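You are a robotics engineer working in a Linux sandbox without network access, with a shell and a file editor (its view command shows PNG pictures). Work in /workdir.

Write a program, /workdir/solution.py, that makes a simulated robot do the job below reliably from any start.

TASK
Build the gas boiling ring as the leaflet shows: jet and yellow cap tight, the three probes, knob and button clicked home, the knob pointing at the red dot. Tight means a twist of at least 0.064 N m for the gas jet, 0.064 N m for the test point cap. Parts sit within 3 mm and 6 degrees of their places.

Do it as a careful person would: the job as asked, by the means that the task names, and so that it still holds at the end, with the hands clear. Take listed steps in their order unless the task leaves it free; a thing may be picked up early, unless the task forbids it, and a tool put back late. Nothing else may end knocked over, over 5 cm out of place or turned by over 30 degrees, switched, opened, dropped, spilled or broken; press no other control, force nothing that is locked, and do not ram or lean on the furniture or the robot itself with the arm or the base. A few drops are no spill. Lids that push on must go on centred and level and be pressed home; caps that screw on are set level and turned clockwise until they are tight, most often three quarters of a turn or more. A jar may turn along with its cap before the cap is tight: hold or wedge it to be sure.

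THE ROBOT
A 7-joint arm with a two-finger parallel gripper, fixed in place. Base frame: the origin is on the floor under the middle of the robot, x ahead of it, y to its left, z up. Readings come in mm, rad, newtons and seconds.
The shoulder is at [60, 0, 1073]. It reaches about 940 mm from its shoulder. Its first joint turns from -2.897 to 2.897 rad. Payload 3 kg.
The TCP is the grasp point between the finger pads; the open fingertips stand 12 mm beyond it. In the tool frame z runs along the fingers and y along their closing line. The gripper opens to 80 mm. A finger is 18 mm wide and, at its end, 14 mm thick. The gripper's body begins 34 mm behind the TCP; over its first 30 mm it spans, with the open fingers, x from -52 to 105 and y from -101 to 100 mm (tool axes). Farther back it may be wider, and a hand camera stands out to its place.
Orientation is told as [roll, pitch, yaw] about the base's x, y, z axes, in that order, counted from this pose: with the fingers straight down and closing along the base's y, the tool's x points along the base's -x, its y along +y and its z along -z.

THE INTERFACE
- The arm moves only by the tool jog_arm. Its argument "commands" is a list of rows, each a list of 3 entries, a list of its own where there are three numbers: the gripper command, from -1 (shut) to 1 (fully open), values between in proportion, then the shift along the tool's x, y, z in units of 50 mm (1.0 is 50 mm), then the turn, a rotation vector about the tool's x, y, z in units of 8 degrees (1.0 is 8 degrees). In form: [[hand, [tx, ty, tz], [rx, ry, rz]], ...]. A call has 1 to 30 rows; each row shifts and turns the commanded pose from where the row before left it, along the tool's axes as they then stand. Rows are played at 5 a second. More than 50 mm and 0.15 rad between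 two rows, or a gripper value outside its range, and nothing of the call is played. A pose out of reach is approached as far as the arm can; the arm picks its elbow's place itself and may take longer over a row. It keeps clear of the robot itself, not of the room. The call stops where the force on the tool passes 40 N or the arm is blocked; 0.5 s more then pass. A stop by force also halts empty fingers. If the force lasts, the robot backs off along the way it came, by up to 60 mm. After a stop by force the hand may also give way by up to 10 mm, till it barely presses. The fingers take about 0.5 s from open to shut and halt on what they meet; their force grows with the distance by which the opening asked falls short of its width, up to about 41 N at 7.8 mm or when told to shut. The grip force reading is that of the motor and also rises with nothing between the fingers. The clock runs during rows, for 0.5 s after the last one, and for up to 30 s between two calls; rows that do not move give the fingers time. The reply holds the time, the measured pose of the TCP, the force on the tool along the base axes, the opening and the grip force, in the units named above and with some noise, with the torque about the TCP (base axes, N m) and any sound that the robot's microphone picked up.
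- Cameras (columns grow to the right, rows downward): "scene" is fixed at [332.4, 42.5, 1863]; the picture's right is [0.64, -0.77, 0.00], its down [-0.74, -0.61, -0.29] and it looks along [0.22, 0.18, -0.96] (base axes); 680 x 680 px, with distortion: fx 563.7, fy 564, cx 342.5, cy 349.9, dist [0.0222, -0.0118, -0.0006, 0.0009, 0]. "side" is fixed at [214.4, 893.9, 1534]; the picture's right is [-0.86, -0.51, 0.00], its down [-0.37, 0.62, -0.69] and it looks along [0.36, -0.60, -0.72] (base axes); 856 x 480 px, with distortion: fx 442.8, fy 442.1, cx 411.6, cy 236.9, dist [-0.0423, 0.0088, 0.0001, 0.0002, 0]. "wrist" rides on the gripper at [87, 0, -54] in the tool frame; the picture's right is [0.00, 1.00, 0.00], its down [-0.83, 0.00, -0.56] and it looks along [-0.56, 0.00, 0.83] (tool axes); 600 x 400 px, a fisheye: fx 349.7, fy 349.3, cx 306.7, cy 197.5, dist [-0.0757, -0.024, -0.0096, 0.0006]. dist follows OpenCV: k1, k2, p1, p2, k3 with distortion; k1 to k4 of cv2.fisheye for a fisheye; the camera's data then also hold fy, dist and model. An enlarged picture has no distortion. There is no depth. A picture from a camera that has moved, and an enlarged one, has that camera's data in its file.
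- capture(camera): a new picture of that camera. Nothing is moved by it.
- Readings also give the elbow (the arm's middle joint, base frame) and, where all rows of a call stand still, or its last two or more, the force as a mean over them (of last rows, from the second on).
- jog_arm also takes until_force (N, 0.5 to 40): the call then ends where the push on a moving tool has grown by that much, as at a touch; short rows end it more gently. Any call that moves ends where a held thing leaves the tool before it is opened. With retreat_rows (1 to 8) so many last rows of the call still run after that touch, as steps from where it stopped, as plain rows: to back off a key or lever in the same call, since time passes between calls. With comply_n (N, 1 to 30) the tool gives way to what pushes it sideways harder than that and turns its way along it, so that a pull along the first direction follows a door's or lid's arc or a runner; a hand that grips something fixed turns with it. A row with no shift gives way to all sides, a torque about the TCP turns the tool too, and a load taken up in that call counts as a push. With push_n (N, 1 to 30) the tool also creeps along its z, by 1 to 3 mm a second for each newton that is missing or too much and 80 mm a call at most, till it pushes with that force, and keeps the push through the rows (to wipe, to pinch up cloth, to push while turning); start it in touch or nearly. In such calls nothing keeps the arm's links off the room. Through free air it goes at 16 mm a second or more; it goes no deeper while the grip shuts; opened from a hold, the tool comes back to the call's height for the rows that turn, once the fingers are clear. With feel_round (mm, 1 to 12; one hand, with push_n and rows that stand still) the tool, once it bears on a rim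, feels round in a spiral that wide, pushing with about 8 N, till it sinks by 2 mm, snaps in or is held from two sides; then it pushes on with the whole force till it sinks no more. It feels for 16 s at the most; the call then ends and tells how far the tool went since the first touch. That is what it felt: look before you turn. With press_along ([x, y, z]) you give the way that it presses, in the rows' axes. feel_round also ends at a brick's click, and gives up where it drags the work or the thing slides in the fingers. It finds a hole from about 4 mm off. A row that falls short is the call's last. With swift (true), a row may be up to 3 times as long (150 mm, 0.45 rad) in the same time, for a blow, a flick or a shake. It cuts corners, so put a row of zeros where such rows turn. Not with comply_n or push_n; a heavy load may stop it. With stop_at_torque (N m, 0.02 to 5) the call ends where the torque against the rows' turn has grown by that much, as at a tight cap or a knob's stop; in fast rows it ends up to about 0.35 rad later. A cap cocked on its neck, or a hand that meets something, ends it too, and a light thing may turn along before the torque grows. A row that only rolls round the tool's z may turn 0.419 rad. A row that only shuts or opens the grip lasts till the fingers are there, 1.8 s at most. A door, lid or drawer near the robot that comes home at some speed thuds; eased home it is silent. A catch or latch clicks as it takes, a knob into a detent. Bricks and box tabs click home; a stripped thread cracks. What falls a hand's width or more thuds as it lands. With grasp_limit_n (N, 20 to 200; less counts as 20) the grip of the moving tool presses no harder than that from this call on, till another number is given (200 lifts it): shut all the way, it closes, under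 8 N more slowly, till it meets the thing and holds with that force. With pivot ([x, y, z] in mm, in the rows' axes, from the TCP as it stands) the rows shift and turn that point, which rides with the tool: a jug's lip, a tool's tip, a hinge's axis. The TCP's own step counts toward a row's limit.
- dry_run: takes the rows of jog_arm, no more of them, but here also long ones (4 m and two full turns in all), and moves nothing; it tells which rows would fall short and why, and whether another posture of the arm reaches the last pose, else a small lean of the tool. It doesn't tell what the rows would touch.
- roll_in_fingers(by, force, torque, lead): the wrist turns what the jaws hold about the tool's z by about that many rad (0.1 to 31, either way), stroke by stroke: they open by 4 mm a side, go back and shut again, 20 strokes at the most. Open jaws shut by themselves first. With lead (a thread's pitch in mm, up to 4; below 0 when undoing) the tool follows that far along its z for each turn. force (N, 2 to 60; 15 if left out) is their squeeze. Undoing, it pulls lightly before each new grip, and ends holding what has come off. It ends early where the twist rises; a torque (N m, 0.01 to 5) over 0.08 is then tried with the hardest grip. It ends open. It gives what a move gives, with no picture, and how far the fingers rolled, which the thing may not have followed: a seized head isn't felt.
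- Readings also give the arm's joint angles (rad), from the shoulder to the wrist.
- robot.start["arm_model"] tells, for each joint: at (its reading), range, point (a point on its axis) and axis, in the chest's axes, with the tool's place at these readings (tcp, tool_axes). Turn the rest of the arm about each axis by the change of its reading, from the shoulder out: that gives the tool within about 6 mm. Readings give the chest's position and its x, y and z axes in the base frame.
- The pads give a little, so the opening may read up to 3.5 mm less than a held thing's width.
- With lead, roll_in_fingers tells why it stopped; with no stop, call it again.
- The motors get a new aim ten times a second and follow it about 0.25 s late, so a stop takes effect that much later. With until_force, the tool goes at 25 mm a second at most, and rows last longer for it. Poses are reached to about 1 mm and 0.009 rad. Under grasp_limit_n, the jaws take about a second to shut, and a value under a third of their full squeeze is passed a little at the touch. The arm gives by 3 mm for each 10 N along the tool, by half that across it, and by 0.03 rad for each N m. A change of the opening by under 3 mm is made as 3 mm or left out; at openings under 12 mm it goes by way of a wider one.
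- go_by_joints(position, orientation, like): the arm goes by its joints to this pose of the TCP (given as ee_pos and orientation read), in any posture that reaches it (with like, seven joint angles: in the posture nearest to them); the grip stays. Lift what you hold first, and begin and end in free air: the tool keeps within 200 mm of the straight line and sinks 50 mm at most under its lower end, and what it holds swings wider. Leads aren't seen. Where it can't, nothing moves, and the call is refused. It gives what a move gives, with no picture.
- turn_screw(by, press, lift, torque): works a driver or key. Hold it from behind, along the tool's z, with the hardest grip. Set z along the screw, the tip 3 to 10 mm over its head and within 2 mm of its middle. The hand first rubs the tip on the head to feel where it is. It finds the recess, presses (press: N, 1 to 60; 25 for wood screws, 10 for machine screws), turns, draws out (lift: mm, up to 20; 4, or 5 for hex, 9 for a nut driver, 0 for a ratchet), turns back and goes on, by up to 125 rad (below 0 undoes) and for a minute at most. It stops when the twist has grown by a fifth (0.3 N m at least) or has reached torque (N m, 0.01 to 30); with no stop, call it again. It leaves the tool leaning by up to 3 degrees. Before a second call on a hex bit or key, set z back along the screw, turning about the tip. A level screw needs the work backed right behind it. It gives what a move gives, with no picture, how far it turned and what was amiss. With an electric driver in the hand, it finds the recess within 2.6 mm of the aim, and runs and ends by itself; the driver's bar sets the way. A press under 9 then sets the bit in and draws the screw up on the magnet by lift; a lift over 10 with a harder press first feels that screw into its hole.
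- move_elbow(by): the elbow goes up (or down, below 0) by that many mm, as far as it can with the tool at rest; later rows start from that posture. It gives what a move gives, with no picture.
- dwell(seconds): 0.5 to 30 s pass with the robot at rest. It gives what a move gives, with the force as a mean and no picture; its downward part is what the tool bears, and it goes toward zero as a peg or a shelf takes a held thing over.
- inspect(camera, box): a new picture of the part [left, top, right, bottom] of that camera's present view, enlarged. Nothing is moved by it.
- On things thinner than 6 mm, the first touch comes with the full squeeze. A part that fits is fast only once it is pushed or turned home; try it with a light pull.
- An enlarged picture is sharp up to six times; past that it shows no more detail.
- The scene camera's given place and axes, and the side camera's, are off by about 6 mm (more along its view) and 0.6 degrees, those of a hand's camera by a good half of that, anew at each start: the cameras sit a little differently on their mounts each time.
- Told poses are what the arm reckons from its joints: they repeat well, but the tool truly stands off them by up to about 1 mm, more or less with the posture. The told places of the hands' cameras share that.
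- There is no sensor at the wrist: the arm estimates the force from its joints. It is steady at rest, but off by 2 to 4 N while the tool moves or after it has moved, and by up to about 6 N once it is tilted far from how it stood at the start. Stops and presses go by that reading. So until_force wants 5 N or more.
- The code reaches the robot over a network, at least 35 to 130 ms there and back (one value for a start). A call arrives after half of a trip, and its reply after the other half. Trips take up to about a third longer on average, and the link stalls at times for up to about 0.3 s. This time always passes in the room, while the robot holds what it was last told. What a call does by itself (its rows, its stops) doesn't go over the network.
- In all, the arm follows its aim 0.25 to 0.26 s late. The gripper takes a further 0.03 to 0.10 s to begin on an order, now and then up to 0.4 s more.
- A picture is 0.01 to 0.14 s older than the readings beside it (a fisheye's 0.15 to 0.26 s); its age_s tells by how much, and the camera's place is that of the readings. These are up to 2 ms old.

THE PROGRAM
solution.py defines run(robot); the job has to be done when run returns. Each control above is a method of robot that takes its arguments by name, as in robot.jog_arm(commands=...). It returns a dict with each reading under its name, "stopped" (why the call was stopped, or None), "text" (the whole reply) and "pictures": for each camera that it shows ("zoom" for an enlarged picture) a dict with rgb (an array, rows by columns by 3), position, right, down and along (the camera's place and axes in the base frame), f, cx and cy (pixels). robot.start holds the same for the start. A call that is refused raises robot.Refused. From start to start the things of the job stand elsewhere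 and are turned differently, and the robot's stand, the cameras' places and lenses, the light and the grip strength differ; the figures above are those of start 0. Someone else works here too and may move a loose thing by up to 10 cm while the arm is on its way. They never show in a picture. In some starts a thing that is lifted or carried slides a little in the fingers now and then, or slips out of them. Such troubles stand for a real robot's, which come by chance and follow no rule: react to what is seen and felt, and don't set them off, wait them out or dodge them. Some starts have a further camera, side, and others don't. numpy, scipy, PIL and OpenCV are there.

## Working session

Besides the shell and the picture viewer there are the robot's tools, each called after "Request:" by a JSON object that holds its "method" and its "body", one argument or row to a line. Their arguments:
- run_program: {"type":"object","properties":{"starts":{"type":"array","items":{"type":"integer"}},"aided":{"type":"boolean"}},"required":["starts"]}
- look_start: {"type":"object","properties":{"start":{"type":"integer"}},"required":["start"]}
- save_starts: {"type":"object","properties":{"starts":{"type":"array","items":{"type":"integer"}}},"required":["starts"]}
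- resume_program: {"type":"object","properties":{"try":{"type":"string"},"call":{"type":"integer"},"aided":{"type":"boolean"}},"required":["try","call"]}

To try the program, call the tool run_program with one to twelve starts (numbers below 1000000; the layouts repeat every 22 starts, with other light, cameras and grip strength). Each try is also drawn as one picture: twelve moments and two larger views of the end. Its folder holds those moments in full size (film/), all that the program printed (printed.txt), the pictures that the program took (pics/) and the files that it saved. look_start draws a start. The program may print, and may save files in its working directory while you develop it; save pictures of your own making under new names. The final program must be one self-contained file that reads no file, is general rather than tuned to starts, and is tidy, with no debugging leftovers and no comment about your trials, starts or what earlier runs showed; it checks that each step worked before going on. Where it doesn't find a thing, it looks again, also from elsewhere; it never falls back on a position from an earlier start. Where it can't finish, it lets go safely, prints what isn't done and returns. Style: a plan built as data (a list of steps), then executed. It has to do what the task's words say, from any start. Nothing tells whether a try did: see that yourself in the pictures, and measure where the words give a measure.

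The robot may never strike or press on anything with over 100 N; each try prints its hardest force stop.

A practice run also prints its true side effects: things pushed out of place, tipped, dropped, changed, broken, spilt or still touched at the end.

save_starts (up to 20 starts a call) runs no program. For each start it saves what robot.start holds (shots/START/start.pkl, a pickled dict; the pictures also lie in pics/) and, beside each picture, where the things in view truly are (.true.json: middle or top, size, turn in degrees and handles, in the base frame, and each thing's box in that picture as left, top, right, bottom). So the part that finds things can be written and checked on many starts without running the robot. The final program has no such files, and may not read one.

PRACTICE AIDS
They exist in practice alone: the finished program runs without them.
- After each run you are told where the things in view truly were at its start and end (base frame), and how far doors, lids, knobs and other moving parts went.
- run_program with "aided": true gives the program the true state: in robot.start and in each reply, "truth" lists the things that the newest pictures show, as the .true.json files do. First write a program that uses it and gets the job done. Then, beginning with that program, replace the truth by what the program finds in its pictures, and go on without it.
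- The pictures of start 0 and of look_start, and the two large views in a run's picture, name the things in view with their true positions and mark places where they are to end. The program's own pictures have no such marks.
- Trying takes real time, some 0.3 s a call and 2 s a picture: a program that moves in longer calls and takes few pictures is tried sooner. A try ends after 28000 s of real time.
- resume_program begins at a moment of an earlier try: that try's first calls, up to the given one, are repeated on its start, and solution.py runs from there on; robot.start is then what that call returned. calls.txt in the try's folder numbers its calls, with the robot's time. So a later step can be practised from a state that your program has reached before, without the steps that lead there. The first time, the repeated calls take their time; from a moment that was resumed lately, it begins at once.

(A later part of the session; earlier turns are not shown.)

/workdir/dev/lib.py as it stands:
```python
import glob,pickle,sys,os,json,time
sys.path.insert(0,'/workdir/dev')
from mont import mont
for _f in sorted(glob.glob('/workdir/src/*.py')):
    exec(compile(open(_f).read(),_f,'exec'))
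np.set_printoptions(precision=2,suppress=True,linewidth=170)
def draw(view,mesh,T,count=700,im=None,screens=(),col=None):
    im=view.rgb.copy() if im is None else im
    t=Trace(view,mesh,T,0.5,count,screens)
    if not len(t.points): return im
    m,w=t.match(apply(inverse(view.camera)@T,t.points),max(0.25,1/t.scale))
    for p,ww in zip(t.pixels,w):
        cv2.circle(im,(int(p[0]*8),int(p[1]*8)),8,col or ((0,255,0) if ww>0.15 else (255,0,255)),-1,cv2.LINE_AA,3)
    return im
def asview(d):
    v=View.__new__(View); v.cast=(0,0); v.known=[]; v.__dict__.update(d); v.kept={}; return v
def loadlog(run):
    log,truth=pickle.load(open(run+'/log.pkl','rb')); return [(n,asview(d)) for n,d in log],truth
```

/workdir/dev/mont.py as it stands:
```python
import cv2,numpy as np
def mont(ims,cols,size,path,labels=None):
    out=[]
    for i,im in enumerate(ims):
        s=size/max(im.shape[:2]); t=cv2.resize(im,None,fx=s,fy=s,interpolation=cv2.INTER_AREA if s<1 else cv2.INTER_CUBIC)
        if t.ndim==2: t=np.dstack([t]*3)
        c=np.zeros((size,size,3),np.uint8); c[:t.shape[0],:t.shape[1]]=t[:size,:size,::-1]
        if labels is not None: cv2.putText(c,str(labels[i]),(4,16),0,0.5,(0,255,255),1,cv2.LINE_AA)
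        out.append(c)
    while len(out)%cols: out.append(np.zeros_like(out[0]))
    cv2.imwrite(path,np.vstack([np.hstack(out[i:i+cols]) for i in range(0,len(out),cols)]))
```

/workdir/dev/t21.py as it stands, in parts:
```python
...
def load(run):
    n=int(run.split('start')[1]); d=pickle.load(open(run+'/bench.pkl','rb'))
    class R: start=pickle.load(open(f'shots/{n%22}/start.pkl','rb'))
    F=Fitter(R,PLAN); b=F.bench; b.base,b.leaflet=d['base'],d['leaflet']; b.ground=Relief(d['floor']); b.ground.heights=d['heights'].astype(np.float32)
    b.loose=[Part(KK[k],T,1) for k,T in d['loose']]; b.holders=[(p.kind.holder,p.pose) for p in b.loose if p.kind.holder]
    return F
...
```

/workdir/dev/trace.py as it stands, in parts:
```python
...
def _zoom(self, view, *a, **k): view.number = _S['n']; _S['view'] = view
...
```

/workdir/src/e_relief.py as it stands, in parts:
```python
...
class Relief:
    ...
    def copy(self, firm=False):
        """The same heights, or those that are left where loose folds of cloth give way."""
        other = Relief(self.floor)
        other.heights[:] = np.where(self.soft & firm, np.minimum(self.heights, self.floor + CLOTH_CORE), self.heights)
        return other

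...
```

View /workdir/runs/048_start69/film.png

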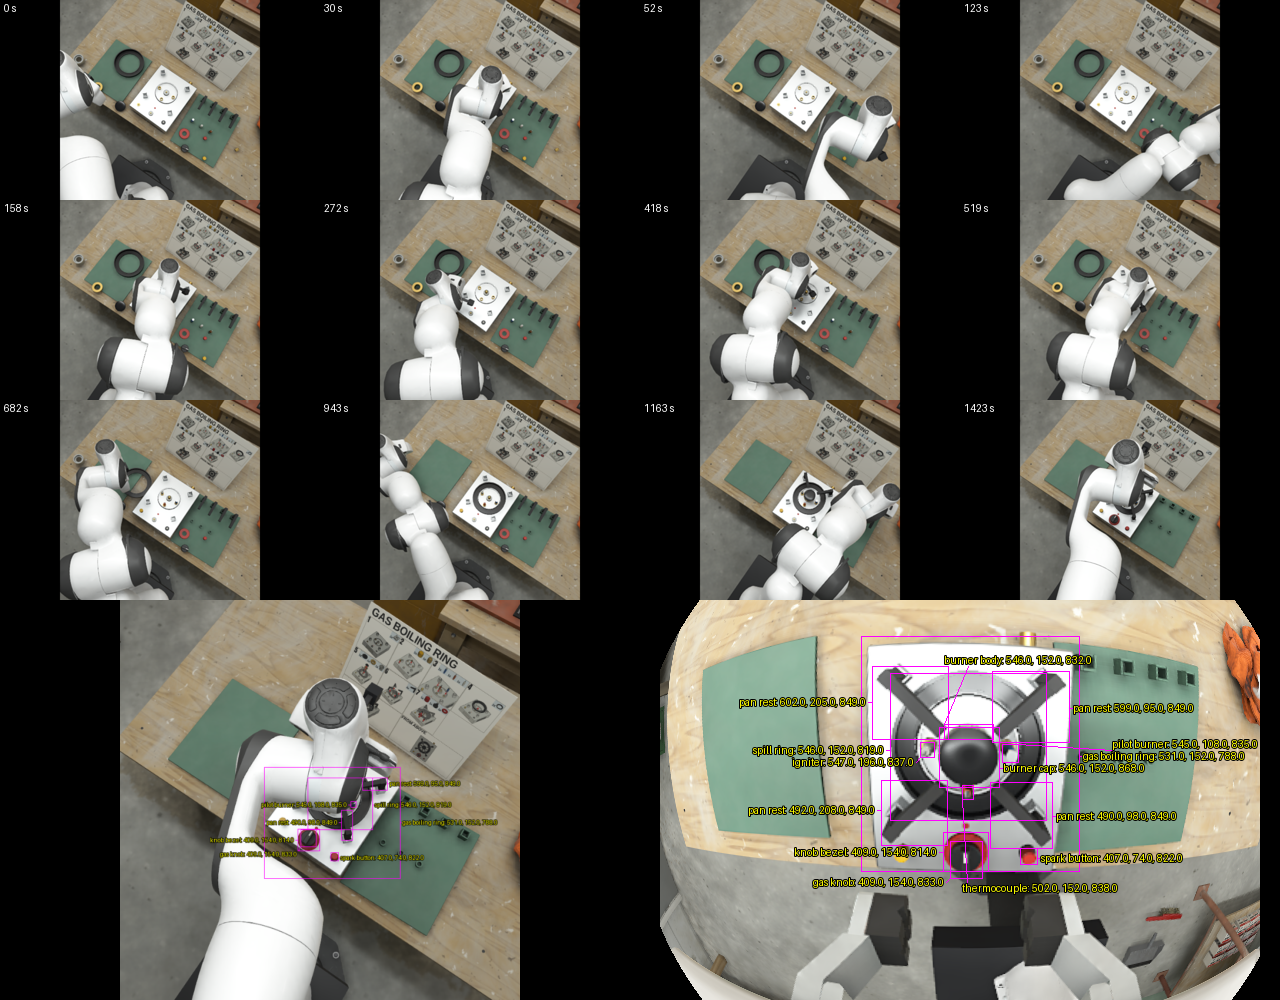

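```bash
cd /workdir && cat src/j_hand.py src/d_arm.py
```

```text
# ---------------------------------------------------------------- moving the hand over the bench

HEADROOM, TOUCH, EMPTY = 10.0, 7.0, 0.8
LINE_OF_SIGHT = np.array([-0.56, 0, 0.83])
TURNS = np.array([spin(Z, angle) for angle in circle(24)])


def arch(heights):
    """The lowest line that bends only downward and passes over all the heights."""
    marks, top = np.arange(len(heights)), heights.copy()
    for first, last in itertools.combinations(marks, 2):
        top = np.maximum(top, np.interp(marks, [first, last], heights[[first, last]], -np.inf, -np.inf))
    return top


def alike(tools, other):
    return np.all(np.abs(tools - other)[..., :3, :] < [0.35, 0.35, 0.35, 7], axis=(-2, -1))


@dataclass
class Grip:
    cost: float
    hold: Hold = None
    tool: np.ndarray = None


def best_grip(batches, entries, exits):
    """The best hold that takes a part from its place to a goal; its cost is infinite where there is none."""
    best = Grip(np.inf)
    for batch in batches:
        if batch[0].cost < best.cost and batch[0].entry is not None:
            batch = tuple(itertools.compress(batch, entries(batch)[1] < best.cost))
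        if batch and batch[0].cost < best.cost and np.isfinite(exits(batch)).any():
            tools, costs = entries(batch)
            costs = costs + exits(batch)
            if costs.min() < best.cost:
                best = Grip(costs.min(), batch[np.argmin(costs)], tools[np.argmin(costs)])
    return best


def lies_for(part, grip):
    """Ways to let a part go tilted: so that it settles on its foot or its side, or else as the grip lifts it."""
    kind, righting = part.kind, rotvec(swing(part.pose[:3, 2], Z))
    if kind.holder and part.pose[2, 2] > 0.9:
        return [spin(Y, angle) for angle in (1.2, -1.2, 0.8, -0.8) if kind is not PAN_REST]
    lies = [pose(turn=righting - share * kind.tipping * unit(righting)) @ part.pose for share in (0.4, 0.7, 0.88)
            if not kind.holder and np.linalg.norm(righting) > kind.tipping]
    return lies + ([grip.tool @ inverse(grip.hold.at)] if grip.hold else [])


class Hand:
    """Moves the gripper, and the part in it, clear of what stands on the bench."""

    def __init__(self, arm, bench):
        self.arm, self.bench = arm, bench
        self.held, self.width, self.origin = None, 0.0, None

    @property
    def carried(self):
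        """The held part's pose in the room."""
        return self.arm.tool @ self.held.pose

    def safe_heights(self, tools):
        relief = self.bench.relief()
        room = np.minimum(relief.hand_room(tools, self.arm.opening, 12), relief.arm_room(self.arm.posture(tools), 12))
        if self.held:
            room = np.minimum(room, relief.room(apply(tools @ self.held.pose, self.held.kind.mesh.cloud(4.0)), 12))
        return tools[:, 2, 3] + HEADROOM - room

    def rise(self, height=0.0):
        """Lifts the tool straight up by so much, or more till it is clear of its neighbours."""
        tool = self.arm.tool
        height = max(height, self.safe_heights(tool[None])[0] - tool[2, 3])
        if height > 2:
            self.arm.move(raised(tool, height), step=12 if self.held else 25)

    def approach(self, target):
        """Goes to the target, or as low over it as is safe from the side."""
        arm = self.arm
        self.rise()
        if arm.wound:
            arm.unwind()
        way = arm.between(arm.tool, target, 10 if self.held else 13, 0.042)
        heights = self.safe_heights(way)
        heights[1:-1] = ndimage.maximum_filter1d(heights, 3)[1:-1]
        heights[[0, -1]] = np.maximum(heights, way[:, 2, 3])[[0, -1]]
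        way[:, 2, 3] = arch(heights)
        arm.move(*way[:0:-3][::-1])
        arm.lift_elbow()
        if apart(arm.tool, way[-1]) > 1.5:
            arm.move(way[-1])

    def lower(self, target, force=TOUCH):
        """Sinks straight to the target, or till something resists; gives how far over it the tool stays."""
        arm = self.arm
        gap = (arm.tool - target)[2, 3]
        miss = inverse(arm.tool) @ raised(target, gap)
        if np.linalg.norm(miss[:3, 3]) > 6 or np.linalg.norm(rotvec(miss)) > 0.1:
            raise Hitch('the arm does not reach the place')
        for height, step in ((max(gap - 2, 0), 2.0), (12.0, 5.0), (4.0, 2.0), (0.0, 2.0)):
            if (height < gap - 1 or not height) and arm.follow([raised(target, height)], step, until_force=force):
                break
        return (arm.tool - target)[2, 3]

    def press(self, force, harder=False, **options):
        """Presses straight down till something clicks or the time is up, and takes the load off again."""
        arm = self.arm
        down = (arm.tool[:3, :3].T @ -Z).tolist()
        for _ in range(1 if options else 2):
            if not arm.heard:
                arm.call('jog_arm', commands=arm.still(12), push_n=force, press_along=down, **options)
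        if harder and not arm.heard:
            arm.follow([raised(arm.tool, -2)], 0.5, until_force=6)
        if arm.reading['force'][2] > 12:
            arm.move(raised(arm.tool, 0.02 * arm.reading['force'][2]))

    def straighten(self, seat):
        """Leans the held part, whose foot has found the seat's mouth, till it stands right over the seat."""
        carried = self.carried
        foot, grip = np.r_[seat[:2, 3], carried[2, 3]], apply(carried, inverse(self.held.pose)[2, 3] * Z)
        tool = pose(foot) @ swing(grip - foot, Z) @ pose(-foot) @ self.arm.tool
        self.arm.move(tool)
        self.held.pose = inverse(tool) @ pose(foot, carried[:3, :3])

    def grasp(self, part, hold):
        """Shuts on the part, and checks that it is between the fingers."""
        self.arm.set_jaws(0)
        least = part.kind.least if hold.entry is None else EMPTY
        if self.arm.opening < least:
            self.bench.missed.append(part.middle)
        if not least <= self.arm.opening < hold.width + 3.5:
            raise Hitch(f'the fingers shut on {self.arm.opening:.1f} mm, not on the {part.kind.name}')
        self.bench.loose.remove(part)
        self.bench.note_holder(part)
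        self.held = Part(part.kind, inverse(self.arm.tool) @ part.pose if hold.entry is None else inverse(hold.at))
        self.origin, self.width = part.pose, self.arm.opening

    def release(self):
        """Opens a little; gives the part as it is left."""
        part = Part(self.held.kind, self.carried, 1.0)
        self.held = None
        self.arm.set_jaws(self.width + 9)
        return part

    def back_off(self):
        """Draws the fingers back along their own line if they stand under something."""
        if self.bench.relief().hand_room(self.arm.tool[None], self.arm.opening, 0)[0] < -8:
            self.arm.move(self.arm.tool @ pose(-36 * Z), step=9)

    def nudge(self, part, shunned):
        """Pushes the part to where the hand has more room, if there is a way to; shuns that push from then on."""
        arm = self.arm
        nudges = sorted(self.plan_nudges(part),
                        key=lambda nudge: nudge[0] + sum(3 * alike(nudge[1], other) for other in shunned))
        for _, start, stroke, shift in nudges[:1]:
            shunned.append(start)
            self.rise(20)
            arm.set_jaws(0)
            self.approach(start)
            start = raised(start, max(self.lower(raised(start, -6)) - 5.2, -0.5))
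            arm.move(start)
            arm.follow([shifted(start, stroke)], 2.0, until_force=2 * TOUCH)
            part.pose = shifted(part.pose, shift)
            self.rise(20)
            arm.set_jaws(50)

    def has_lost_it(self):
        return self.arm.opening < EMPTY

    def has_slid(self):
        """Whether the part has slid so far that it hangs by a thin end, if at all."""
        return self.arm.opening < 0.7 * self.width - 1.5

    def costs(self, relief, tools, width, opening):
        """How poor each tool pose is for holding something of that width; infinite where the hand has no room."""
        shape, tools = tools.shape[:-2], tools.reshape(-1, 4, 4)
        costs = np.where((tools[:, 2, 2] < -0.3) & (np.abs(tools[:, 2, 1]) < 0.5), 4 * tools[:, 2, 1] ** 2, np.inf)

        def barred(room):
            return np.where(room < 0.7, np.inf, 0)

        def of_arm(tools):
            posture = self.arm.posture(tools)
            return 2 * posture.strain + barred(relief.arm_room(posture, 2))

        def of_hand(tools):
            swept = np.vstack([fingers(gap).cloud(3.0) for gap in range(round(width), round(opening), 24)])
            room = np.minimum(relief.hand_room(tools, opening, 2), relief.room(apply(tools, swept), 0))
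            wide = relief.hand_room(tools, opening, 6, 2)
            return barred(room) + 0.5 * ramp(room, 3, 0.7) + ramp(room - wide, 0, 4) * ramp(wide, 3, 0)

        for stage in (lambda tools: barred(relief.hand_room(tools, opening, 2, 20)), of_arm, of_hand):
            left = np.isfinite(costs)
            if left.any():
                costs[left] += stage(tools[left])
        return costs.reshape(shape)

    def entries(self, relief, part, shunned=(), near=None):
        """A function that gives, for a batch of holds, the best tool pose to take the part with each, and its cost."""
        @functools.cache
        def judge(batch):
            tools = np.array([hold.tools(part) for hold in batch])
            costs = self.costs(relief, tools, batch[0].width, batch[0].opening) + [[hold.cost] for hold in batch]
            costs += sum(2 * alike(tools, other) for other in shunned)
            for index in np.flatnonzero(np.isfinite(costs[:, 0])) if batch[0].entry is not None else ():
                turned = tools[index, 0] @ inverse(batch[index].at)
                costs[index] += 8 * ramp(relief.room(apply(turned, part.kind.mesh.cloud(4.0)), 0), -3, -20)
            if near is not None:
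                costs += np.linalg.norm((tools - near)[..., :3, :3], axis=(-2, -1))
            return tools[np.arange(len(batch)), costs.argmin(axis=1)], costs.min(axis=1)
        return judge

    def exits(self, relief, goals):
        """A function that tells how poor each hold of a batch is for setting a part down at the best of the goals."""
        @functools.cache
        def judge(batch):
            tools = np.array([goals @ hold.at for hold in batch])
            grazing = ramp(tools[..., 2, :3] @ LINE_OF_SIGHT, -0.5, -0.15)
            costs = self.costs(relief, tools, batch[0].width, batch[0].width + 9) + 2 * grazing
            return costs.min(axis=1, initial=np.inf)
        return judge

    def plan_grip(self, part, goals, shunned=(), near=None, anyhow=False, gone=()):
        relief = self.bench.relief(part, *gone)
        return best_grip(part.batches(anyhow), self.entries(relief, part, shunned, near), self.exits(relief, goals))

    def can_take(self, part, *gone):
        """Whether the hand has room for any hold on the part, were those other parts gone."""
        entries = self.entries(self.bench.relief(part, *gone), part)
        return any(np.isfinite(entries(batch)[1]).any() for batch in part.batches(anyhow=True))

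    def can_nudge(self, part, *gone):
        return any(self.plan_nudges(part, *gone))

    def plan_nudges(self, part, *gone):
        """The pushes with shut fingers after which the part can be taken: cost, tool pose, stroke, part's shift."""
        relief, batches, alone = self.bench.relief(part, *gone), part.batches(anyhow=True), Relief(0)
        alone.add(part.kind.mesh, part.pose)
        cloud = apply(part.pose, part.kind.mesh.cloud(3.0))
        turns = STANCES[::5] @ pose(-12 * Z)
        for angle, far in itertools.product(circle(4 if part.kind.holder else 8), (10, 20, 30)):
            way = level(heading(part.pose[:, 2]) + angle)
            gaps = cloud[:, 2] - relief.under(cloud + np.arange(0, far + 1, 2)[:, None, None] * way, 0)
            jams = np.sum(gaps < -2, axis=1)
            if jams[-1] > 2 or jams.max() > 2 + jams[0] * (part.pose[2, 2] < 0.9) or gaps[-1].min() > MAT + 2:
                continue
            behind = (cloud - part.middle)[np.abs((cloud - part.middle) @ np.cross(way, Z)) < 14] @ way
            starts = shifted(turns, part.middle + (behind.min() - 17) * way)
            starts[:, 2, 3] += 1.2 - relief.room(apply(starts, FINGERTIPS), 2)
            met = np.array([alone.room(apply(starts, FINGERTIPS) + step * way, 0) < -1.5 for step in range(0, 36, 2)])
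            run_up = 2 * met.argmax(axis=0)
            strokes = (run_up + far)[:, None] * way
            costs = np.where(run_up > 0, self.costs(relief, starts, 0, 1) + 0.05 * run_up, np.inf)
            for share in (0.3, 0.7, 1):
                costs[relief.hand_room(np.array(list(map(shifted, starts, share * strokes))), 0, 2, 2) < 0.7] = np.inf
            best, pushed = np.argmin(costs), Part(part.kind, shifted(part.pose, far * way))
            if np.isfinite(costs[best]):
                after = best_grip(batches, self.entries(relief, pushed), lambda batch: 0).cost
                if np.isfinite(after):
                    yield costs[best] + after + far / 20, starts[best], strokes[best], far * way

    def plan_halt(self, part, goals):
        """Poses in which the part can be set down, to be taken again for one of the goals or for a further halt."""
        relief, kind = self.bench.relief(part), part.kind
        here, onward = self.entries(relief, part), self.exits(relief, goals)
        batches = [batch for batch in part.batches(anyhow=True) if np.isfinite(here(batch)[1]).any()]
        places = self.bench.free_places(relief, kind.mesh.size / 2 + 10, self.arm.shoulder)
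        standing = [resting(kind, np.eye(4), place, relief) for place in places if not kind.holder]
        lying = [resting(kind, spin(Z, yaw) @ fall, place, relief)
                 for place in places for fall in kind.falls if -0.9 < fall[2, 2] < 0.5 for yaw in circle(8)]
        to_stand = self.exits(relief, np.reshape([T @ TURNS[::2] for T in standing[:3]], (-1, 4, 4)))
        for halts, exits in ((standing, onward), (lying, onward), (lying, to_stand)):
            costs = [best_grip(Part(kind, T).batches(), self.entries(relief, Part(kind, T)), exits).cost for T in halts]
            for cost, T in sorted(zip(costs, halts), key=lambda pair: pair[0])[:16]:
                poses = T @ (kind.spins if halts is lying else TURNS)
                if np.isfinite(cost) and np.isfinite(best_grip(batches, here, self.exits(relief, poses)).cost):
                    return poses
        lies = lies_for(part, best_grip(batches, here, lambda batch: 0))
        for lie, lift, place in itertools.product(lies, (0, 8), places[:4]):
            poses = raised([resting(kind, turn @ pose(turn=lie[:3, :3]), place, relief) for turn in TURNS[::2]], lift)
            if np.isfinite(best_grip(batches, here, self.exits(relief, poses)).cost):
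                return poses
        raise Hitch(f'no hold takes the {kind.name} to its seat')

    def plan_placing(self, goals, shunned=()):
        """The goal at which the hand has the best place, holding the part as it does."""
        tools = goals @ inverse(self.held.pose)
        for relief, lift in itertools.product((self.bench.relief(), self.bench.relief(self.held)), (0, 1.5, 3)):
            costs = self.costs(relief, raised(tools, lift), self.width + 1.2, self.width + 10)
            if np.isfinite(costs.min()):
                costs += sum(2 * alike(tools, other) for other in shunned)
                return goals[np.argmin(costs + 0.1 * np.abs(self.arm.posture(tools).roll + 0.785))]
        raise Hitch(f'the hand has no room to set the {self.held.kind.name} down')


# ---------------------------------------------------------------- the arm

DOWN = pose(turn=np.diag([-1.0, 1.0, -1.0]))
UPPER_ARM, FOREARM, WRIST_ASIDE, WRIST_ALONG = 326.6, 392.8, 88.0, 207.0
ROW_MM, ROW_RAD = 50.0, np.radians(8)
EASY_JOINTS = [-0.3, 0.0, 2.4, 0.0, 1.0, 0.0]


class Hitch(Exception):
    """Something did not go as planned; the step may be tried again."""


class Posture:
    """How the arm stands, elbow up, for each of a stack of tool poses."""

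    def __init__(self, shoulder, tools):
        x, y, z, place = np.moveaxis(tools[:, :3], -1, 0)
        hub = place - WRIST_ALONG * z - shoulder
        hinge = np.cross(Z, unit(hub * [1, 1, 0]))
        for _ in range(12):
            aside = unit(np.cross(z, hinge))
            wrist = hub - WRIST_ASIDE * aside
            span, out = np.linalg.norm(wrist, axis=1), unit(wrist * [1, 1, 0])
            bend = np.arccos(np.clip((span ** 2 + FOREARM ** 2 - UPPER_ARM ** 2) / (2 * span * FOREARM), -1, 1))
            slope = (np.arcsin(wrist[:, 2] / span) - bend - 0.212)[:, None]
            fore, side = out * np.cos(slope) + Z * np.sin(slope), np.cross(Z, out)
            square = np.cross(fore, z)
            hinge = unit(0.15 * hinge + square * np.where(dot(square, side) < 0, -1, 1)[:, None])
        self.azimuth = np.arctan2(out[:, 1], out[:, 0])
        self.roll = wrapped(np.arctan2(dot(y, aside), -dot(x, aside)) + 0.785) - 0.785
        nod = np.arctan2(dot(square, hinge), dot(fore, z))
        twist = np.arccos(np.clip(dot(side, hinge), -1, 1))
        loads = np.array([ramp(span, 660, 717), ramp(span, 330, 225), ramp(np.abs(self.roll + 0.785), 2.1, 2.72),
                          ramp(nod, 0.5, -0.5), ramp(nod, 2.4, 3.05), ramp(twist, 0.9, 1.7)])
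        self.strain = np.where(loads.max(axis=0) < 1, np.sum(loads ** 2, axis=0), np.inf)
        joints = [wrist + across * hinge - back * fore for across in (-70, 0, 70) for back in (0, 110, 220)]
        self.joints = shoulder + np.stack(joints + [hub, (hub + wrist) / 2], axis=1)


class Arm:
    """The robot's controls, in terms of tool poses."""

    def __init__(self, robot):
        self.robot, self.reading, self.grip, self.heard, self.wound = robot, robot.start, 1.0, [], False
        self.shoulder = np.add(robot.start['chest position'], robot.start['arm_model']['point'][0])

    @property
    def tool(self):
        turn = Rotation.from_euler('xyz', self.reading['orientation']).as_matrix()
        return pose(self.reading['ee_pos'], turn) @ DOWN

    @property
    def opening(self):
        return self.reading['grip_width']

    def posture(self, tools):
        return Posture(self.shoulder, np.reshape(tools, (-1, 4, 4)))

    def call(self, control, **arguments):
        try:
            reply = getattr(self.robot, control)(**arguments)
        except self.robot.Refused as refusal:
            self.reading = self.robot.dwell(seconds=0.5)
            raise Hitch(f'{control} was refused: {refusal}') from refusal
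        if 'ee_pos' in reply:
            self.reading = reply
            self.wound |= 'out of reach' in reply['text']
        self.heard += [line for line in reply['text'].splitlines() if line.startswith('heard')]
        return reply

    def still(self, count):
        return [[self.grip, [0, 0, 0], [0, 0, 0]]] * count

    def rows(self, poses, step=40.0, turn=0.13):
        """The rows that lead from where the tool stands through the poses."""
        rows, last = [], self.tool
        for target in poses:
            change = inverse(last) @ target
            shift, rotation = change[:3, 3], rotvec(change)
            count = int(max(np.linalg.norm(shift) / step, np.linalg.norm(rotation) / turn)) + 1
            for i in range(count):
                along = pose(turn=rotation * i / count)[:3, :3].T @ shift / count
                rows.append([self.grip, (along / ROW_MM).tolist(), (rotation / count / ROW_RAD).tolist()])
            last = target
        return rows

    def follow(self, poses, step=40.0, **options):
        """Moves through the poses; gives the reason if the move was stopped."""
        rows = self.rows(poses, step) + self.still(2)
        for first in range(0, len(rows), 30):
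            stopped = self.call('jog_arm', commands=rows[first:first + 30], **options)['stopped']
            if stopped:
                return stopped
        return None

    def move(self, *poses, step=40.0):
        stopped = self.follow(poses, step)
        if stopped:
            raise Hitch(f'the arm was stopped: {stopped}')

    def set_jaws(self, opening, **options):
        self.grip = float(np.clip(opening / 40 - 1, -1, 1))
        self.call('jog_arm', commands=self.still(3), **options)

    def lift_elbow(self):
        """Brings the elbow back up where it has sunk to one side."""
        if abs(self.reading['joint angles'][2]) > 0.8:
            self.wound |= abs(self.call('move_elbow', by=200)['joint angles'][2]) > 1.5

    def unwind(self):
        """Lifts the hand high, and takes an arm that has run into its joints' ends back to an easy posture."""
        self.follow([raised(self.tool, max((self.shoulder - self.tool[:3, 3])[2], 0))], 25)
        azimuth, self.wound = heading(self.tool[:3, 3] - self.shoulder), False
        self.call('go_by_joints', position=(self.shoulder + 420 * level(azimuth)).tolist(), orientation=[0, 0, azimuth],
                  like=[azimuth, *EASY_JOINTS])

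    def between(self, start, end, step, turn):
        """Poses on the way from one to another: round the shoulder, and rolling the way that the last joint allows."""
        def swivel(angle):
            return pose(self.shoulder, angle * Z) @ pose(-self.shoulder)

        ends = self.posture([start, end])
        sweep, allowed = np.diff(ends.azimuth)[0], np.diff(ends.roll)[0]
        last = swivel(-sweep) @ end
        lean = rotvec(swing(start[:3, 2], last[:3, 2]))
        roll = allowed + wrapped(rotvec(inverse(pose(turn=lean) @ start) @ last)[2] - allowed)
        count = max(apart(start, end) * (1 + sweep ** 2 / 16) / step, (np.linalg.norm(lean) + abs(roll - sweep)) / turn)
        poses = []
        for share in np.linspace(0, 1, int(count) + 2):
            T = pose(turn=lean * share) @ start @ spin(Z, roll * share)
            T[:3, 3] = start[:3, 3] + share * (last - start)[:3, 3]
            poses.append(swivel(sweep * share) @ T)
        return np.array(poses)
```

```bash
cd /workdir && sed -n '225,360p' runs/048_start69/calls.txt | paste - - - - | column -t | head -50; ls runs/048_start69/pics | grep png | sed -n '48,90p' | tr '\n' ' '; cat dev/show.py | head -60; cat dev/raw.py
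```

```text
244_zoom.png 246_zoom.png 249_zoom.png 254_zoom.png 265_zoom.png 271_zoom.png 273_zoom.png 277_zoom.png 279_zoom.png 282_zoom.png 291_zoom.png 295_zoom.png 298_zoom.png 300_zoom.png 302_zoom.png 304_zoom.png 307_zoom.png 312_zoom.png 314_zoom.png 317_zoom.png 319_zoom.png 321_zoom.png 323_zoom.png 325_zoom.png 329_zoom.png 332_zoom.png 343_zoom.png 346_zoom.png 349_zoom.png 352_zoom.png 363_zoom.png 370_zoom.png 377_zoom.png 379_zoom.png 382_zoom.png 392_zoom.png 398_zoom.png 405_zoom.png 407_zoom.png 410_zoom.png 420_zoom.png 425_zoom.png 432_zoom.png from lib import *
KINDS={k.name:k.mesh for k in list(globals().values()) if isinstance(k,Kind)}; KINDS['base']=BASE
def views(run):
    out=[]; calls=[int(l.split()[0]) for l in open(run+'/calls.txt') if 'inspect' in l]; pngs=sorted(glob.glob(run+'/pics/*_zoom.png'),key=lambda p:int(os.path.basename(p).split('_')[0])); file=dict(zip(calls[-len(pngs):],pngs))
    V=pickle.load(open(run+'/views.pkl','rb')); nums=sorted({v[0] for v in V}); off=min(file)-V[0][0]; keys=sorted(file); f2={}
    for n in nums:
        while n+off not in file and n+off<keys[-1]: off+=1
        f2[n]=file.get(n+off)
    file=f2
    for n,tag,d,solids in V:
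        v=asview(d); v.rgb=cv2.imread(file[n])[...,::-1].copy(); out.append((n,tag,v,solids))
    return out
if __name__=='__main__':
    run=glob.glob('runs/'+sys.argv[1]+'*')[0] if not sys.argv[1].startswith('runs') else sys.argv[1]
    want=sys.argv[2].split(','); cols=int(sys.argv[3]) if len(sys.argv)>3 else 4; size=int(sys.argv[4]) if len(sys.argv)>4 else 400
    ims,labels=[],[]
    for n,tag,v,solids in views(run):
        if (tag in want or str(n) in want) and f'{n} {tag}' not in labels:
            im=v.rgb.copy()
            if len(sys.argv)<6:
              for name,T in solids:
                try: im=draw(v,KINDS[name],T,300 if name=='base' else 90,im)
                except Exception as e: pass
            ims.append(im); labels.append(f'{n} {tag}')
    mont(ims,cols,size,'v/a.png',labels)
# raw.py RUN calls [cols size]: the zoom pictures taken at those calls
import sys,glob,os,cv2
sys.path.insert(0,'/workdir/dev')
from mont import mont
run=sys.argv[1]; calls=[int(l.split()[0]) for l in open(run+'/calls.txt') if 'inspect' in l]
pngs=sorted(glob.glob(run+'/pics/*_zoom.png'),key=lambda p:int(os.path.basename(p).split('_')[0])); file=dict(zip(calls[-len(pngs):],pngs))
want=[int(c) for c in sys.argv[2].split(',')]
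mont([cv2.imread(file[c])[...,::-1].copy() for c in want],int(sys.argv[3]),int(sys.argv[4]),'v/a.png',[str(c) for c in want])bash: column: command not found
```

```bash
cd /workdir && sed -n '222,345p' runs/048_start69/calls.txt | sed 's/jog_arm/j/; s/ s / /' | tr '\n' ';'; ls runs/048_start69/film; python - <<'E'
import sys,glob,os,cv2,json
sys.path.insert(0,'/workdir/dev')
from mont import mont
ns=[244,246,249,254,265,271,273,277,279,282,291,295,298,300,302,304,307,312,314,317]
mont([cv2.imread(f'runs/048_start69/pics/{n}_zoom.png')[...,::-1].copy() for n in ns],5,320,'v/a.png',[str(n) for n in ns])
for n in ns:
    d=json.load(open(f'runs/048_start69/pics/{n}_zoom.json')); print(n,[round(x) for x in d['position']],[round(x,2) for x in d['along']])
E
```

```text
222 608.2 inspect;223 610.5 j;224 611.9 j;225 613.1 j;226 615.1 j;227 616.5 j;228 617.9 j;229 619.2 j;230 622.1 j;231 623.6 j;232 626.7 j;233 626.8 inspect;234 636.0 j;235 637.4 j;236 638.7 j;237 640.7 j;238 640.8 inspect;239 647.2 j;240 647.4 inspect;241 682.1 j;242 683.4 j;243 683.5 inspect;244 688.9 j;245 689.0 inspect;246 696.4 j;247 698.0 j;248 698.1 inspect;249 701.4 j;250 702.8 j;251 704.0 j;252 706.0 j;253 707.4 j;254 708.8 j;255 711.6 j;256 714.9 j;257 715.0 inspect;258 718.3 j;259 722.6 j;260 722.7 inspect;261 730.0 j;262 731.2 j;263 731.3 inspect;264 740.0 j;265 740.1 inspect;266 743.9 j;267 744.0 inspect;268 749.0 j;269 749.1 inspect;270 756.6 j;271 756.8 inspect;272 759.1 j;273 760.5 j;274 761.8 j;275 763.6 j;276 763.7 inspect;277 769.4 j;278 769.4 inspect;279 801.2 j;280 801.4 inspect;281 804.5 j;282 804.6 inspect;283 807.0 j;284 807.2 inspect;285 810.0 j;286 810.1 inspect;287 813.3 j;288 813.4 inspect;289 850.0 j;290 853.0 j;291 853.1 inspect;292 856.3 j;293 857.5 j;294 857.6 inspect;295 859.9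 j;296 861.3 j;297 862.5 j;298 864.5 j;299 866.1 j;300 867.3 j;301 868.6 j;302 870.0 j;303 871.3 j;304 874.7 j;305 874.8 inspect;306 878.4 j;307 879.8 j;308 879.9 inspect;309 882.1 j;310 883.3 j;311 883.4 inspect;312 885.5 j;313 886.7 j;314 886.9 inspect;315 889.5 j;316 891.0 j;317 892.1 j;318 894.1 j;319 895.8 j;320 897.2 j;321 898.6 j;322 903.0 j;323 904.2 j;324 904.3 inspect;325 907.2 j;326 908.6 j;327 910.0 j;328 912.4 j;329 914.4 j;330 915.9 j;331 916.0 inspect;332 919.0 j;333 920.2 j;334 922.2 j;335 923.7 j;336 924.9 j;337 926.5 j;338 926.6 inspect;339 932.5 j;340 932.6 inspect;341 938.9 j;342 940.5 j;343 940.6 inspect;344 943.0 j;345 944.4 j;00_0s.png
01_30s.png
02_52s.png
03_123s.png
04_158s.png
05_272s.png
06_418s.png
07_519s.png
08_682s.png
09_943s.png
10_1163s.png
11_1423s.png
244 [534, 333, 986] [0.28, 0.48, -0.83]
246 [556, 369, 1066] [0.17, 0.3, -0.94]
249 [397, 493, 986] [0.56, -0.0, -0.83]
254 [600, 604, 880] [-0.52, -0.22, -0.83]
265 [632, 447, 848] [-0.46, 0.34, -0.82]
271 [558, 128, 1079] [0.0, 0.34, -0.94]
273 [558, 110, 1130] [0.0, 0.34, -0.94]
277 [398, 442, 985] [0.49, -0.29, -0.83]
279 [401, 441, 987] [0.49, -0.28, -0.83]
282 [657, 351, 879] [-0.39, 0.48, -0.79]
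291 [618, 74, 946] [0.16, 0.54, -0.82]
295 [826, -93, 1337] [-0.3, 0.17, -0.94]
298 [732, 237, 1333] [-0.34, -0.0, -0.94]
300 [649, 151, 1004] [-0.56, 0.0, -0.83]
302 [517, 17, 1004] [-0.01, 0.56, -0.83]
304 [442, 191, 1032] [0.3, -0.17, -0.94]
307 [211, 413, 1135] [0.29, 0.17, -0.94]
312 [357, 504, 1108] [0.3, 0.17, -0.94]
314 [342, 496, 1160] [0.29, 0.17, -0.94]
317 [262, 596, 1088] [0.49, 0.29, -0.83]
```

```bash
cd /workdir && sed -n '175,225p' runs/048_start69/calls.txt | sed 's/jog_arm/j/; s/ s / /' | tr '\n' ';'; grep inspect runs/048_start69/calls.txt | awk '$1>185 && $1<312 {printf "%s,",$1}' | sed 's/,$//' > /tmp/l; cat /tmp/l; python dev/raw.py runs/048_start69 $(cat /tmp/l) 6 300
```

```text
175 495.9 j;176 497.7 j;177 499.3 j;178 500.7 j;179 502.1 j;180 506.3 j;181 506.4 inspect;182 508.1 j;183 509.5 j;184 511.1 j;185 512.7 j;186 512.8 inspect;187 514.6 j;188 515.8 j;189 517.8 j;190 519.1 j;191 522.2 j;192 523.4 j;193 525.6 j;194 527.3 j;195 527.4 inspect;196 531.4 j;197 531.5 inspect;198 536.3 j;199 537.5 j;200 537.6 inspect;201 540.7 j;202 541.9 j;203 542.0 inspect;204 545.2 j;205 546.6 j;206 547.8 j;207 549.6 j;208 551.2 j;209 552.6 j;210 554.0 j;211 555.2 j;212 557.4 j;213 557.5 inspect;214 564.1 j;215 564.2 inspect;216 597.4 j;217 597.5 inspect;218 604.7 j;219 605.5 j;220 606.7 j;221 608.1 j;222 608.2 inspect;223 610.5 j;224 611.9 j;225 613.1 j;186,195,197,200,203,213,215,217,222,233,238,240,243,245,248,257,260,263,265,267,269,271,276,278,280,282,284,286,288,291,294,305,308,311
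```

View /workdir/v/a.png

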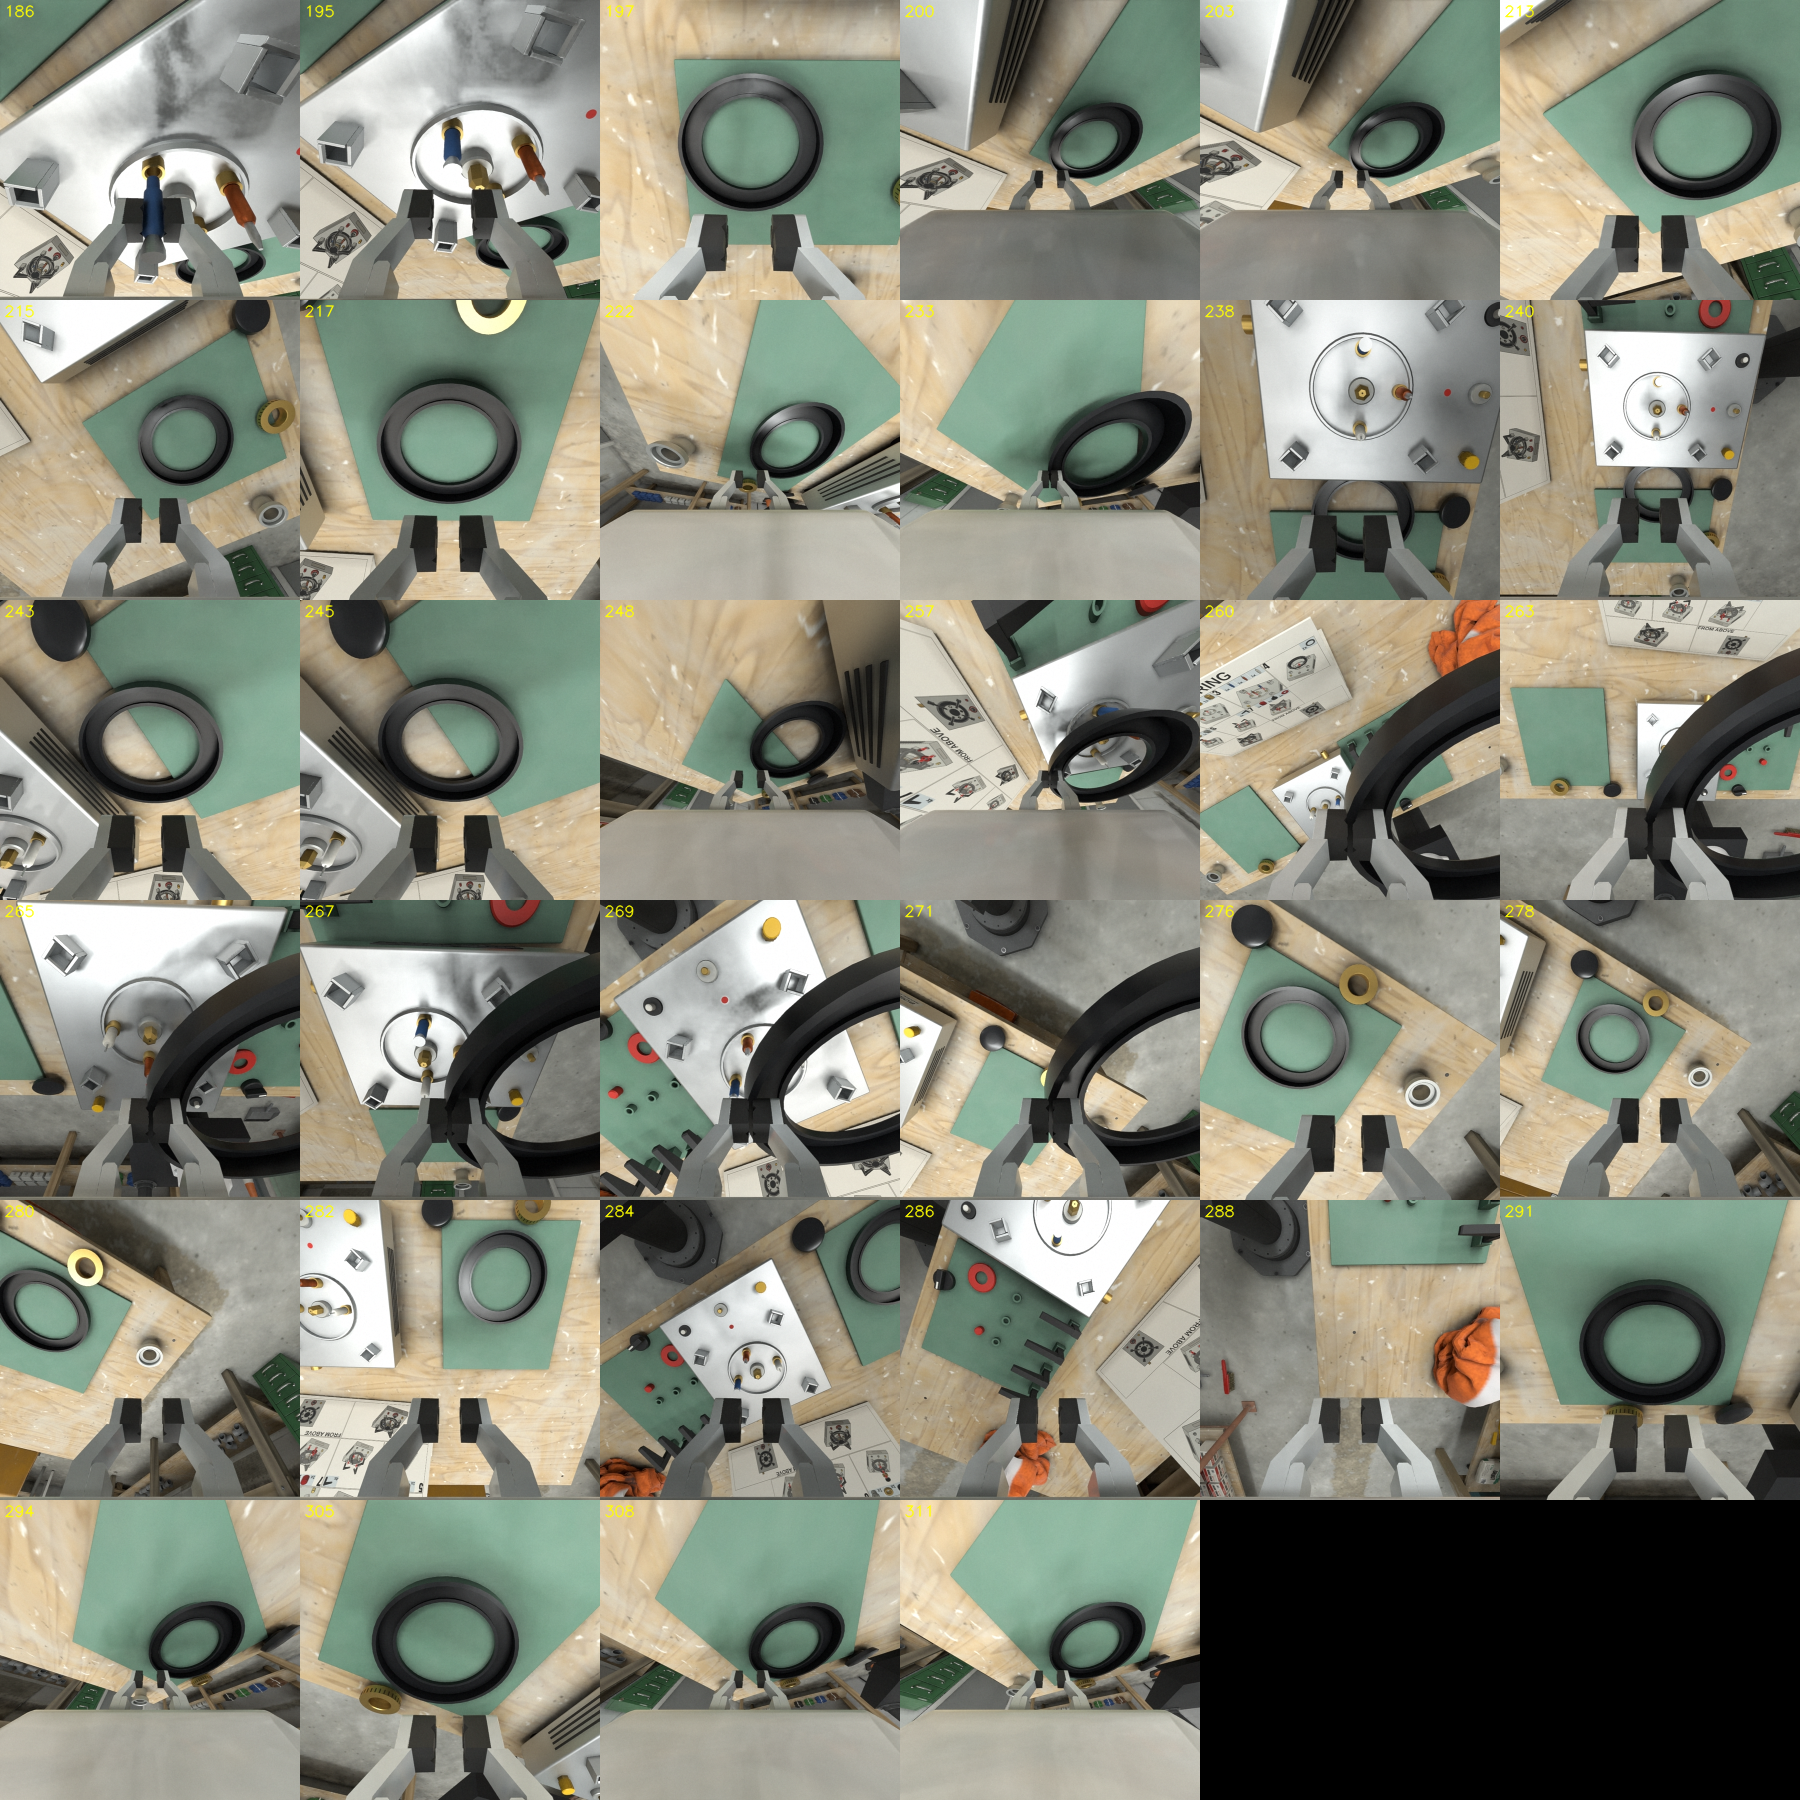

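```bash
cd /workdir && cp solution.py dev/solution_048.py && cat > solution.py <<'E'
def run(robot):
    print(robot.start['text'])
    robot.capture(camera='wrist')
    robot.capture(camera='side')
    robot.capture(camera='scene')
E
```

```text
(no output)
```

Request:
{"method": "resume_program", "body": {
  "try": "048_start69",
  "call": 229
}}

```text
start 69: the program ran to its end; ended at 620 s after 3 calls; force stops 0; side effects: ring spill ring is still touched; picture: runs/049_start69/film.png
truly, at the start (base frame, mm): gas boiling ring middle [548.0, 181.0, 788.0], turned -93.0 degrees; spill ring middle [613.0, 466.0, 757.0], turned 118.0 degrees; burner body middle [467.0, 709.0, 762.0], turned -117.0 degrees; flame ring middle [394.0, 525.0, 757.0], turned -33.0 degrees; burner cap middle [378.0, 359.0, 752.0], turned 111.0 degrees; pan rest middle [622.0, -6.0, 787.0], turned 1.0 degrees; pan rest middle [623.0, -66.0, 787.0], turned 1.0 degrees; pan rest middle [623.0, -126.0, 787.0], turned 1.0 degrees; pan rest middle [624.0, -186.0, 787.0], turned 1.0 degrees; knob bezel middle [443.0, -14.0, 752.0], turned -89.0 degrees; gas jet middle [525.0, -287.0, 747.0], turned 62.0 degrees; igniter middle [524.0, -67.0, 774.0], turned -89.0 degrees; thermocouple middle [525.0, -122.0, 776.0], turned -89.0 degrees; pilot burner middle [523.0, -12.0, 773.0], turned -89.0 degrees; gas knob middle [379.0, -56.0, 762.0], turned -171.0 degrees; spark button middle [482.0, -117.0, 756.0], turned 136.0 degrees
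truly, at the end (base frame, mm): gas boiling ring middle [548.0, 181.0, 788.0], turned -93.0 degrees; spill ring middle [560.0, 497.0, 764.0], turned 124.0 degrees; burner body middle [467.0, 709.0, 762.0], turned -117.0 degrees; flame ring middle [394.0, 525.0, 757.0], turned -33.0 degrees; burner cap middle [378.0, 359.0, 752.0], turned 111.0 degrees; pan rest middle [622.0, -6.0, 787.0], turned 1.0 degrees; pan rest middle [623.0, -66.0, 787.0], turned 1.0 degrees; pan rest middle [623.0, -126.0, 787.0], turned 1.0 degrees; pan rest middle [624.0, -186.0, 787.0], turned 1.0 degrees; knob bezel middle [443.0, -14.0, 752.0], turned -89.0 degrees; gas jet middle [563.0, 181.0, 832.0], turned -166.0 degrees; igniter middle [565.0, 225.0, 837.0], turned 180.0 degrees; thermocouple middle [519.0, 183.0, 838.0], turned -17.0 degrees; pilot burner middle [561.0, 137.0, 835.0], turned 18.0 degrees; gas knob middle [379.0, -56.0, 762.0], turned -171.0 degrees; spark button middle [482.0, -117.0, 756.0], turned 136.0 degrees
clock: 619.2
ee_pos: [521.6, 571.1, 779.6]
orientation: [-0.007, -0.009, -2.749]
force: [-0.2, -0.5, -1.7]
mean force: [-0.09, -0.61, -2.03]
torque: [0.16, 0.07, 0.02]
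grip_width: 2.5
finger_force: 38.6
joint angles: [0.695, 0.993, 0.264, 1.33, -0.278, 0.86, -2.508]
elbow: [283.1, 213.9, 1179.0]
joints allow a turn about the tool's z of: [5.061, -1.396]
chest position: [0.1, 0.1, 1073.0]
chest axes: [[1.0, 0.0, 0.0], [0.0, 1.0, 0.0], [0.0, 0.0, 1.0]]
```

Request:
{"method": "resume_program", "body": {
  "try": "048_start69",
  "call": 230
}}

```text
start 69: the program ran to its end; ended at 624 s after 3 calls; force stops 0; side effects: ring spill ring is still touched; picture: runs/050_start69/film.png
truly, at the start (base frame, mm): gas boiling ring middle [548.0, 181.0, 788.0], turned -93.0 degrees; spill ring middle [613.0, 466.0, 757.0], turned 118.0 degrees; burner body middle [467.0, 709.0, 762.0], turned -117.0 degrees; flame ring middle [394.0, 525.0, 757.0], turned -33.0 degrees; burner cap middle [378.0, 359.0, 752.0], turned 111.0 degrees; pan rest middle [622.0, -6.0, 787.0], turned 1.0 degrees; pan rest middle [623.0, -66.0, 787.0], turned 1.0 degrees; pan rest middle [623.0, -126.0, 787.0], turned 1.0 degrees; pan rest middle [624.0, -186.0, 787.0], turned 1.0 degrees; knob bezel middle [443.0, -14.0, 752.0], turned -89.0 degrees; gas jet middle [525.0, -287.0, 747.0], turned 62.0 degrees; igniter middle [524.0, -67.0, 774.0], turned -89.0 degrees; thermocouple middle [525.0, -122.0, 776.0], turned -89.0 degrees; pilot burner middle [523.0, -12.0, 773.0], turned -89.0 degrees; gas knob middle [379.0, -56.0, 762.0], turned -171.0 degrees; spark button middle [482.0, -117.0, 756.0], turned 136.0 degrees
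truly, at the end (base frame, mm): gas boiling ring middle [548.0, 181.0, 788.0], turned -93.0 degrees; spill ring middle [562.0, 173.0, 878.0], turned 9.0 degrees; burner body middle [467.0, 709.0, 762.0], turned -117.0 degrees; flame ring middle [394.0, 525.0, 757.0], turned -33.0 degrees; burner cap middle [378.0, 359.0, 752.0], turned 111.0 degrees; pan rest middle [622.0, -6.0, 787.0], turned 1.0 degrees; pan rest middle [623.0, -66.0, 787.0], turned 1.0 degrees; pan rest middle [623.0, -126.0, 787.0], turned 1.0 degrees; pan rest middle [624.0, -186.0, 787.0], turned 1.0 degrees; knob bezel middle [443.0, -14.0, 752.0], turned -89.0 degrees; gas jet middle [563.0, 181.0, 832.0], turned -166.0 degrees; igniter middle [565.0, 225.0, 837.0], turned 180.0 degrees; thermocouple middle [519.0, 183.0, 838.0], turned -17.0 degrees; pilot burner middle [561.0, 137.0, 835.0], turned 18.0 degrees; gas knob middle [379.0, -56.0, 762.0], turned -171.0 degrees; spark button middle [482.0, -117.0, 756.0], turned 136.0 degrees
clock: 623.6
ee_pos: [645.2, 177.7, 894.5]
orientation: [-0.012, 0.003, 1.54]
force: [-2.8, -0.6, -1.7]
mean force: [-2.05, -0.61, -2.23]
torque: [0.08, -0.28, 0.01]
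grip_width: 2.5
finger_force: 38.6
joint angles: [0.421, 0.415, -0.129, 1.993, 0.068, 0.726, -1.286]
elbow: [249.1, 72.9, 1329.0]
joints allow a turn about the tool's z of: [3.84, -2.967]
chest position: [0.2, 0.1, 1073.0]
chest axes: [[1.0, 0.0, -0.0001], [0.0, 1.0, 0.0], [0.0001, 0.0, 1.0]]
```

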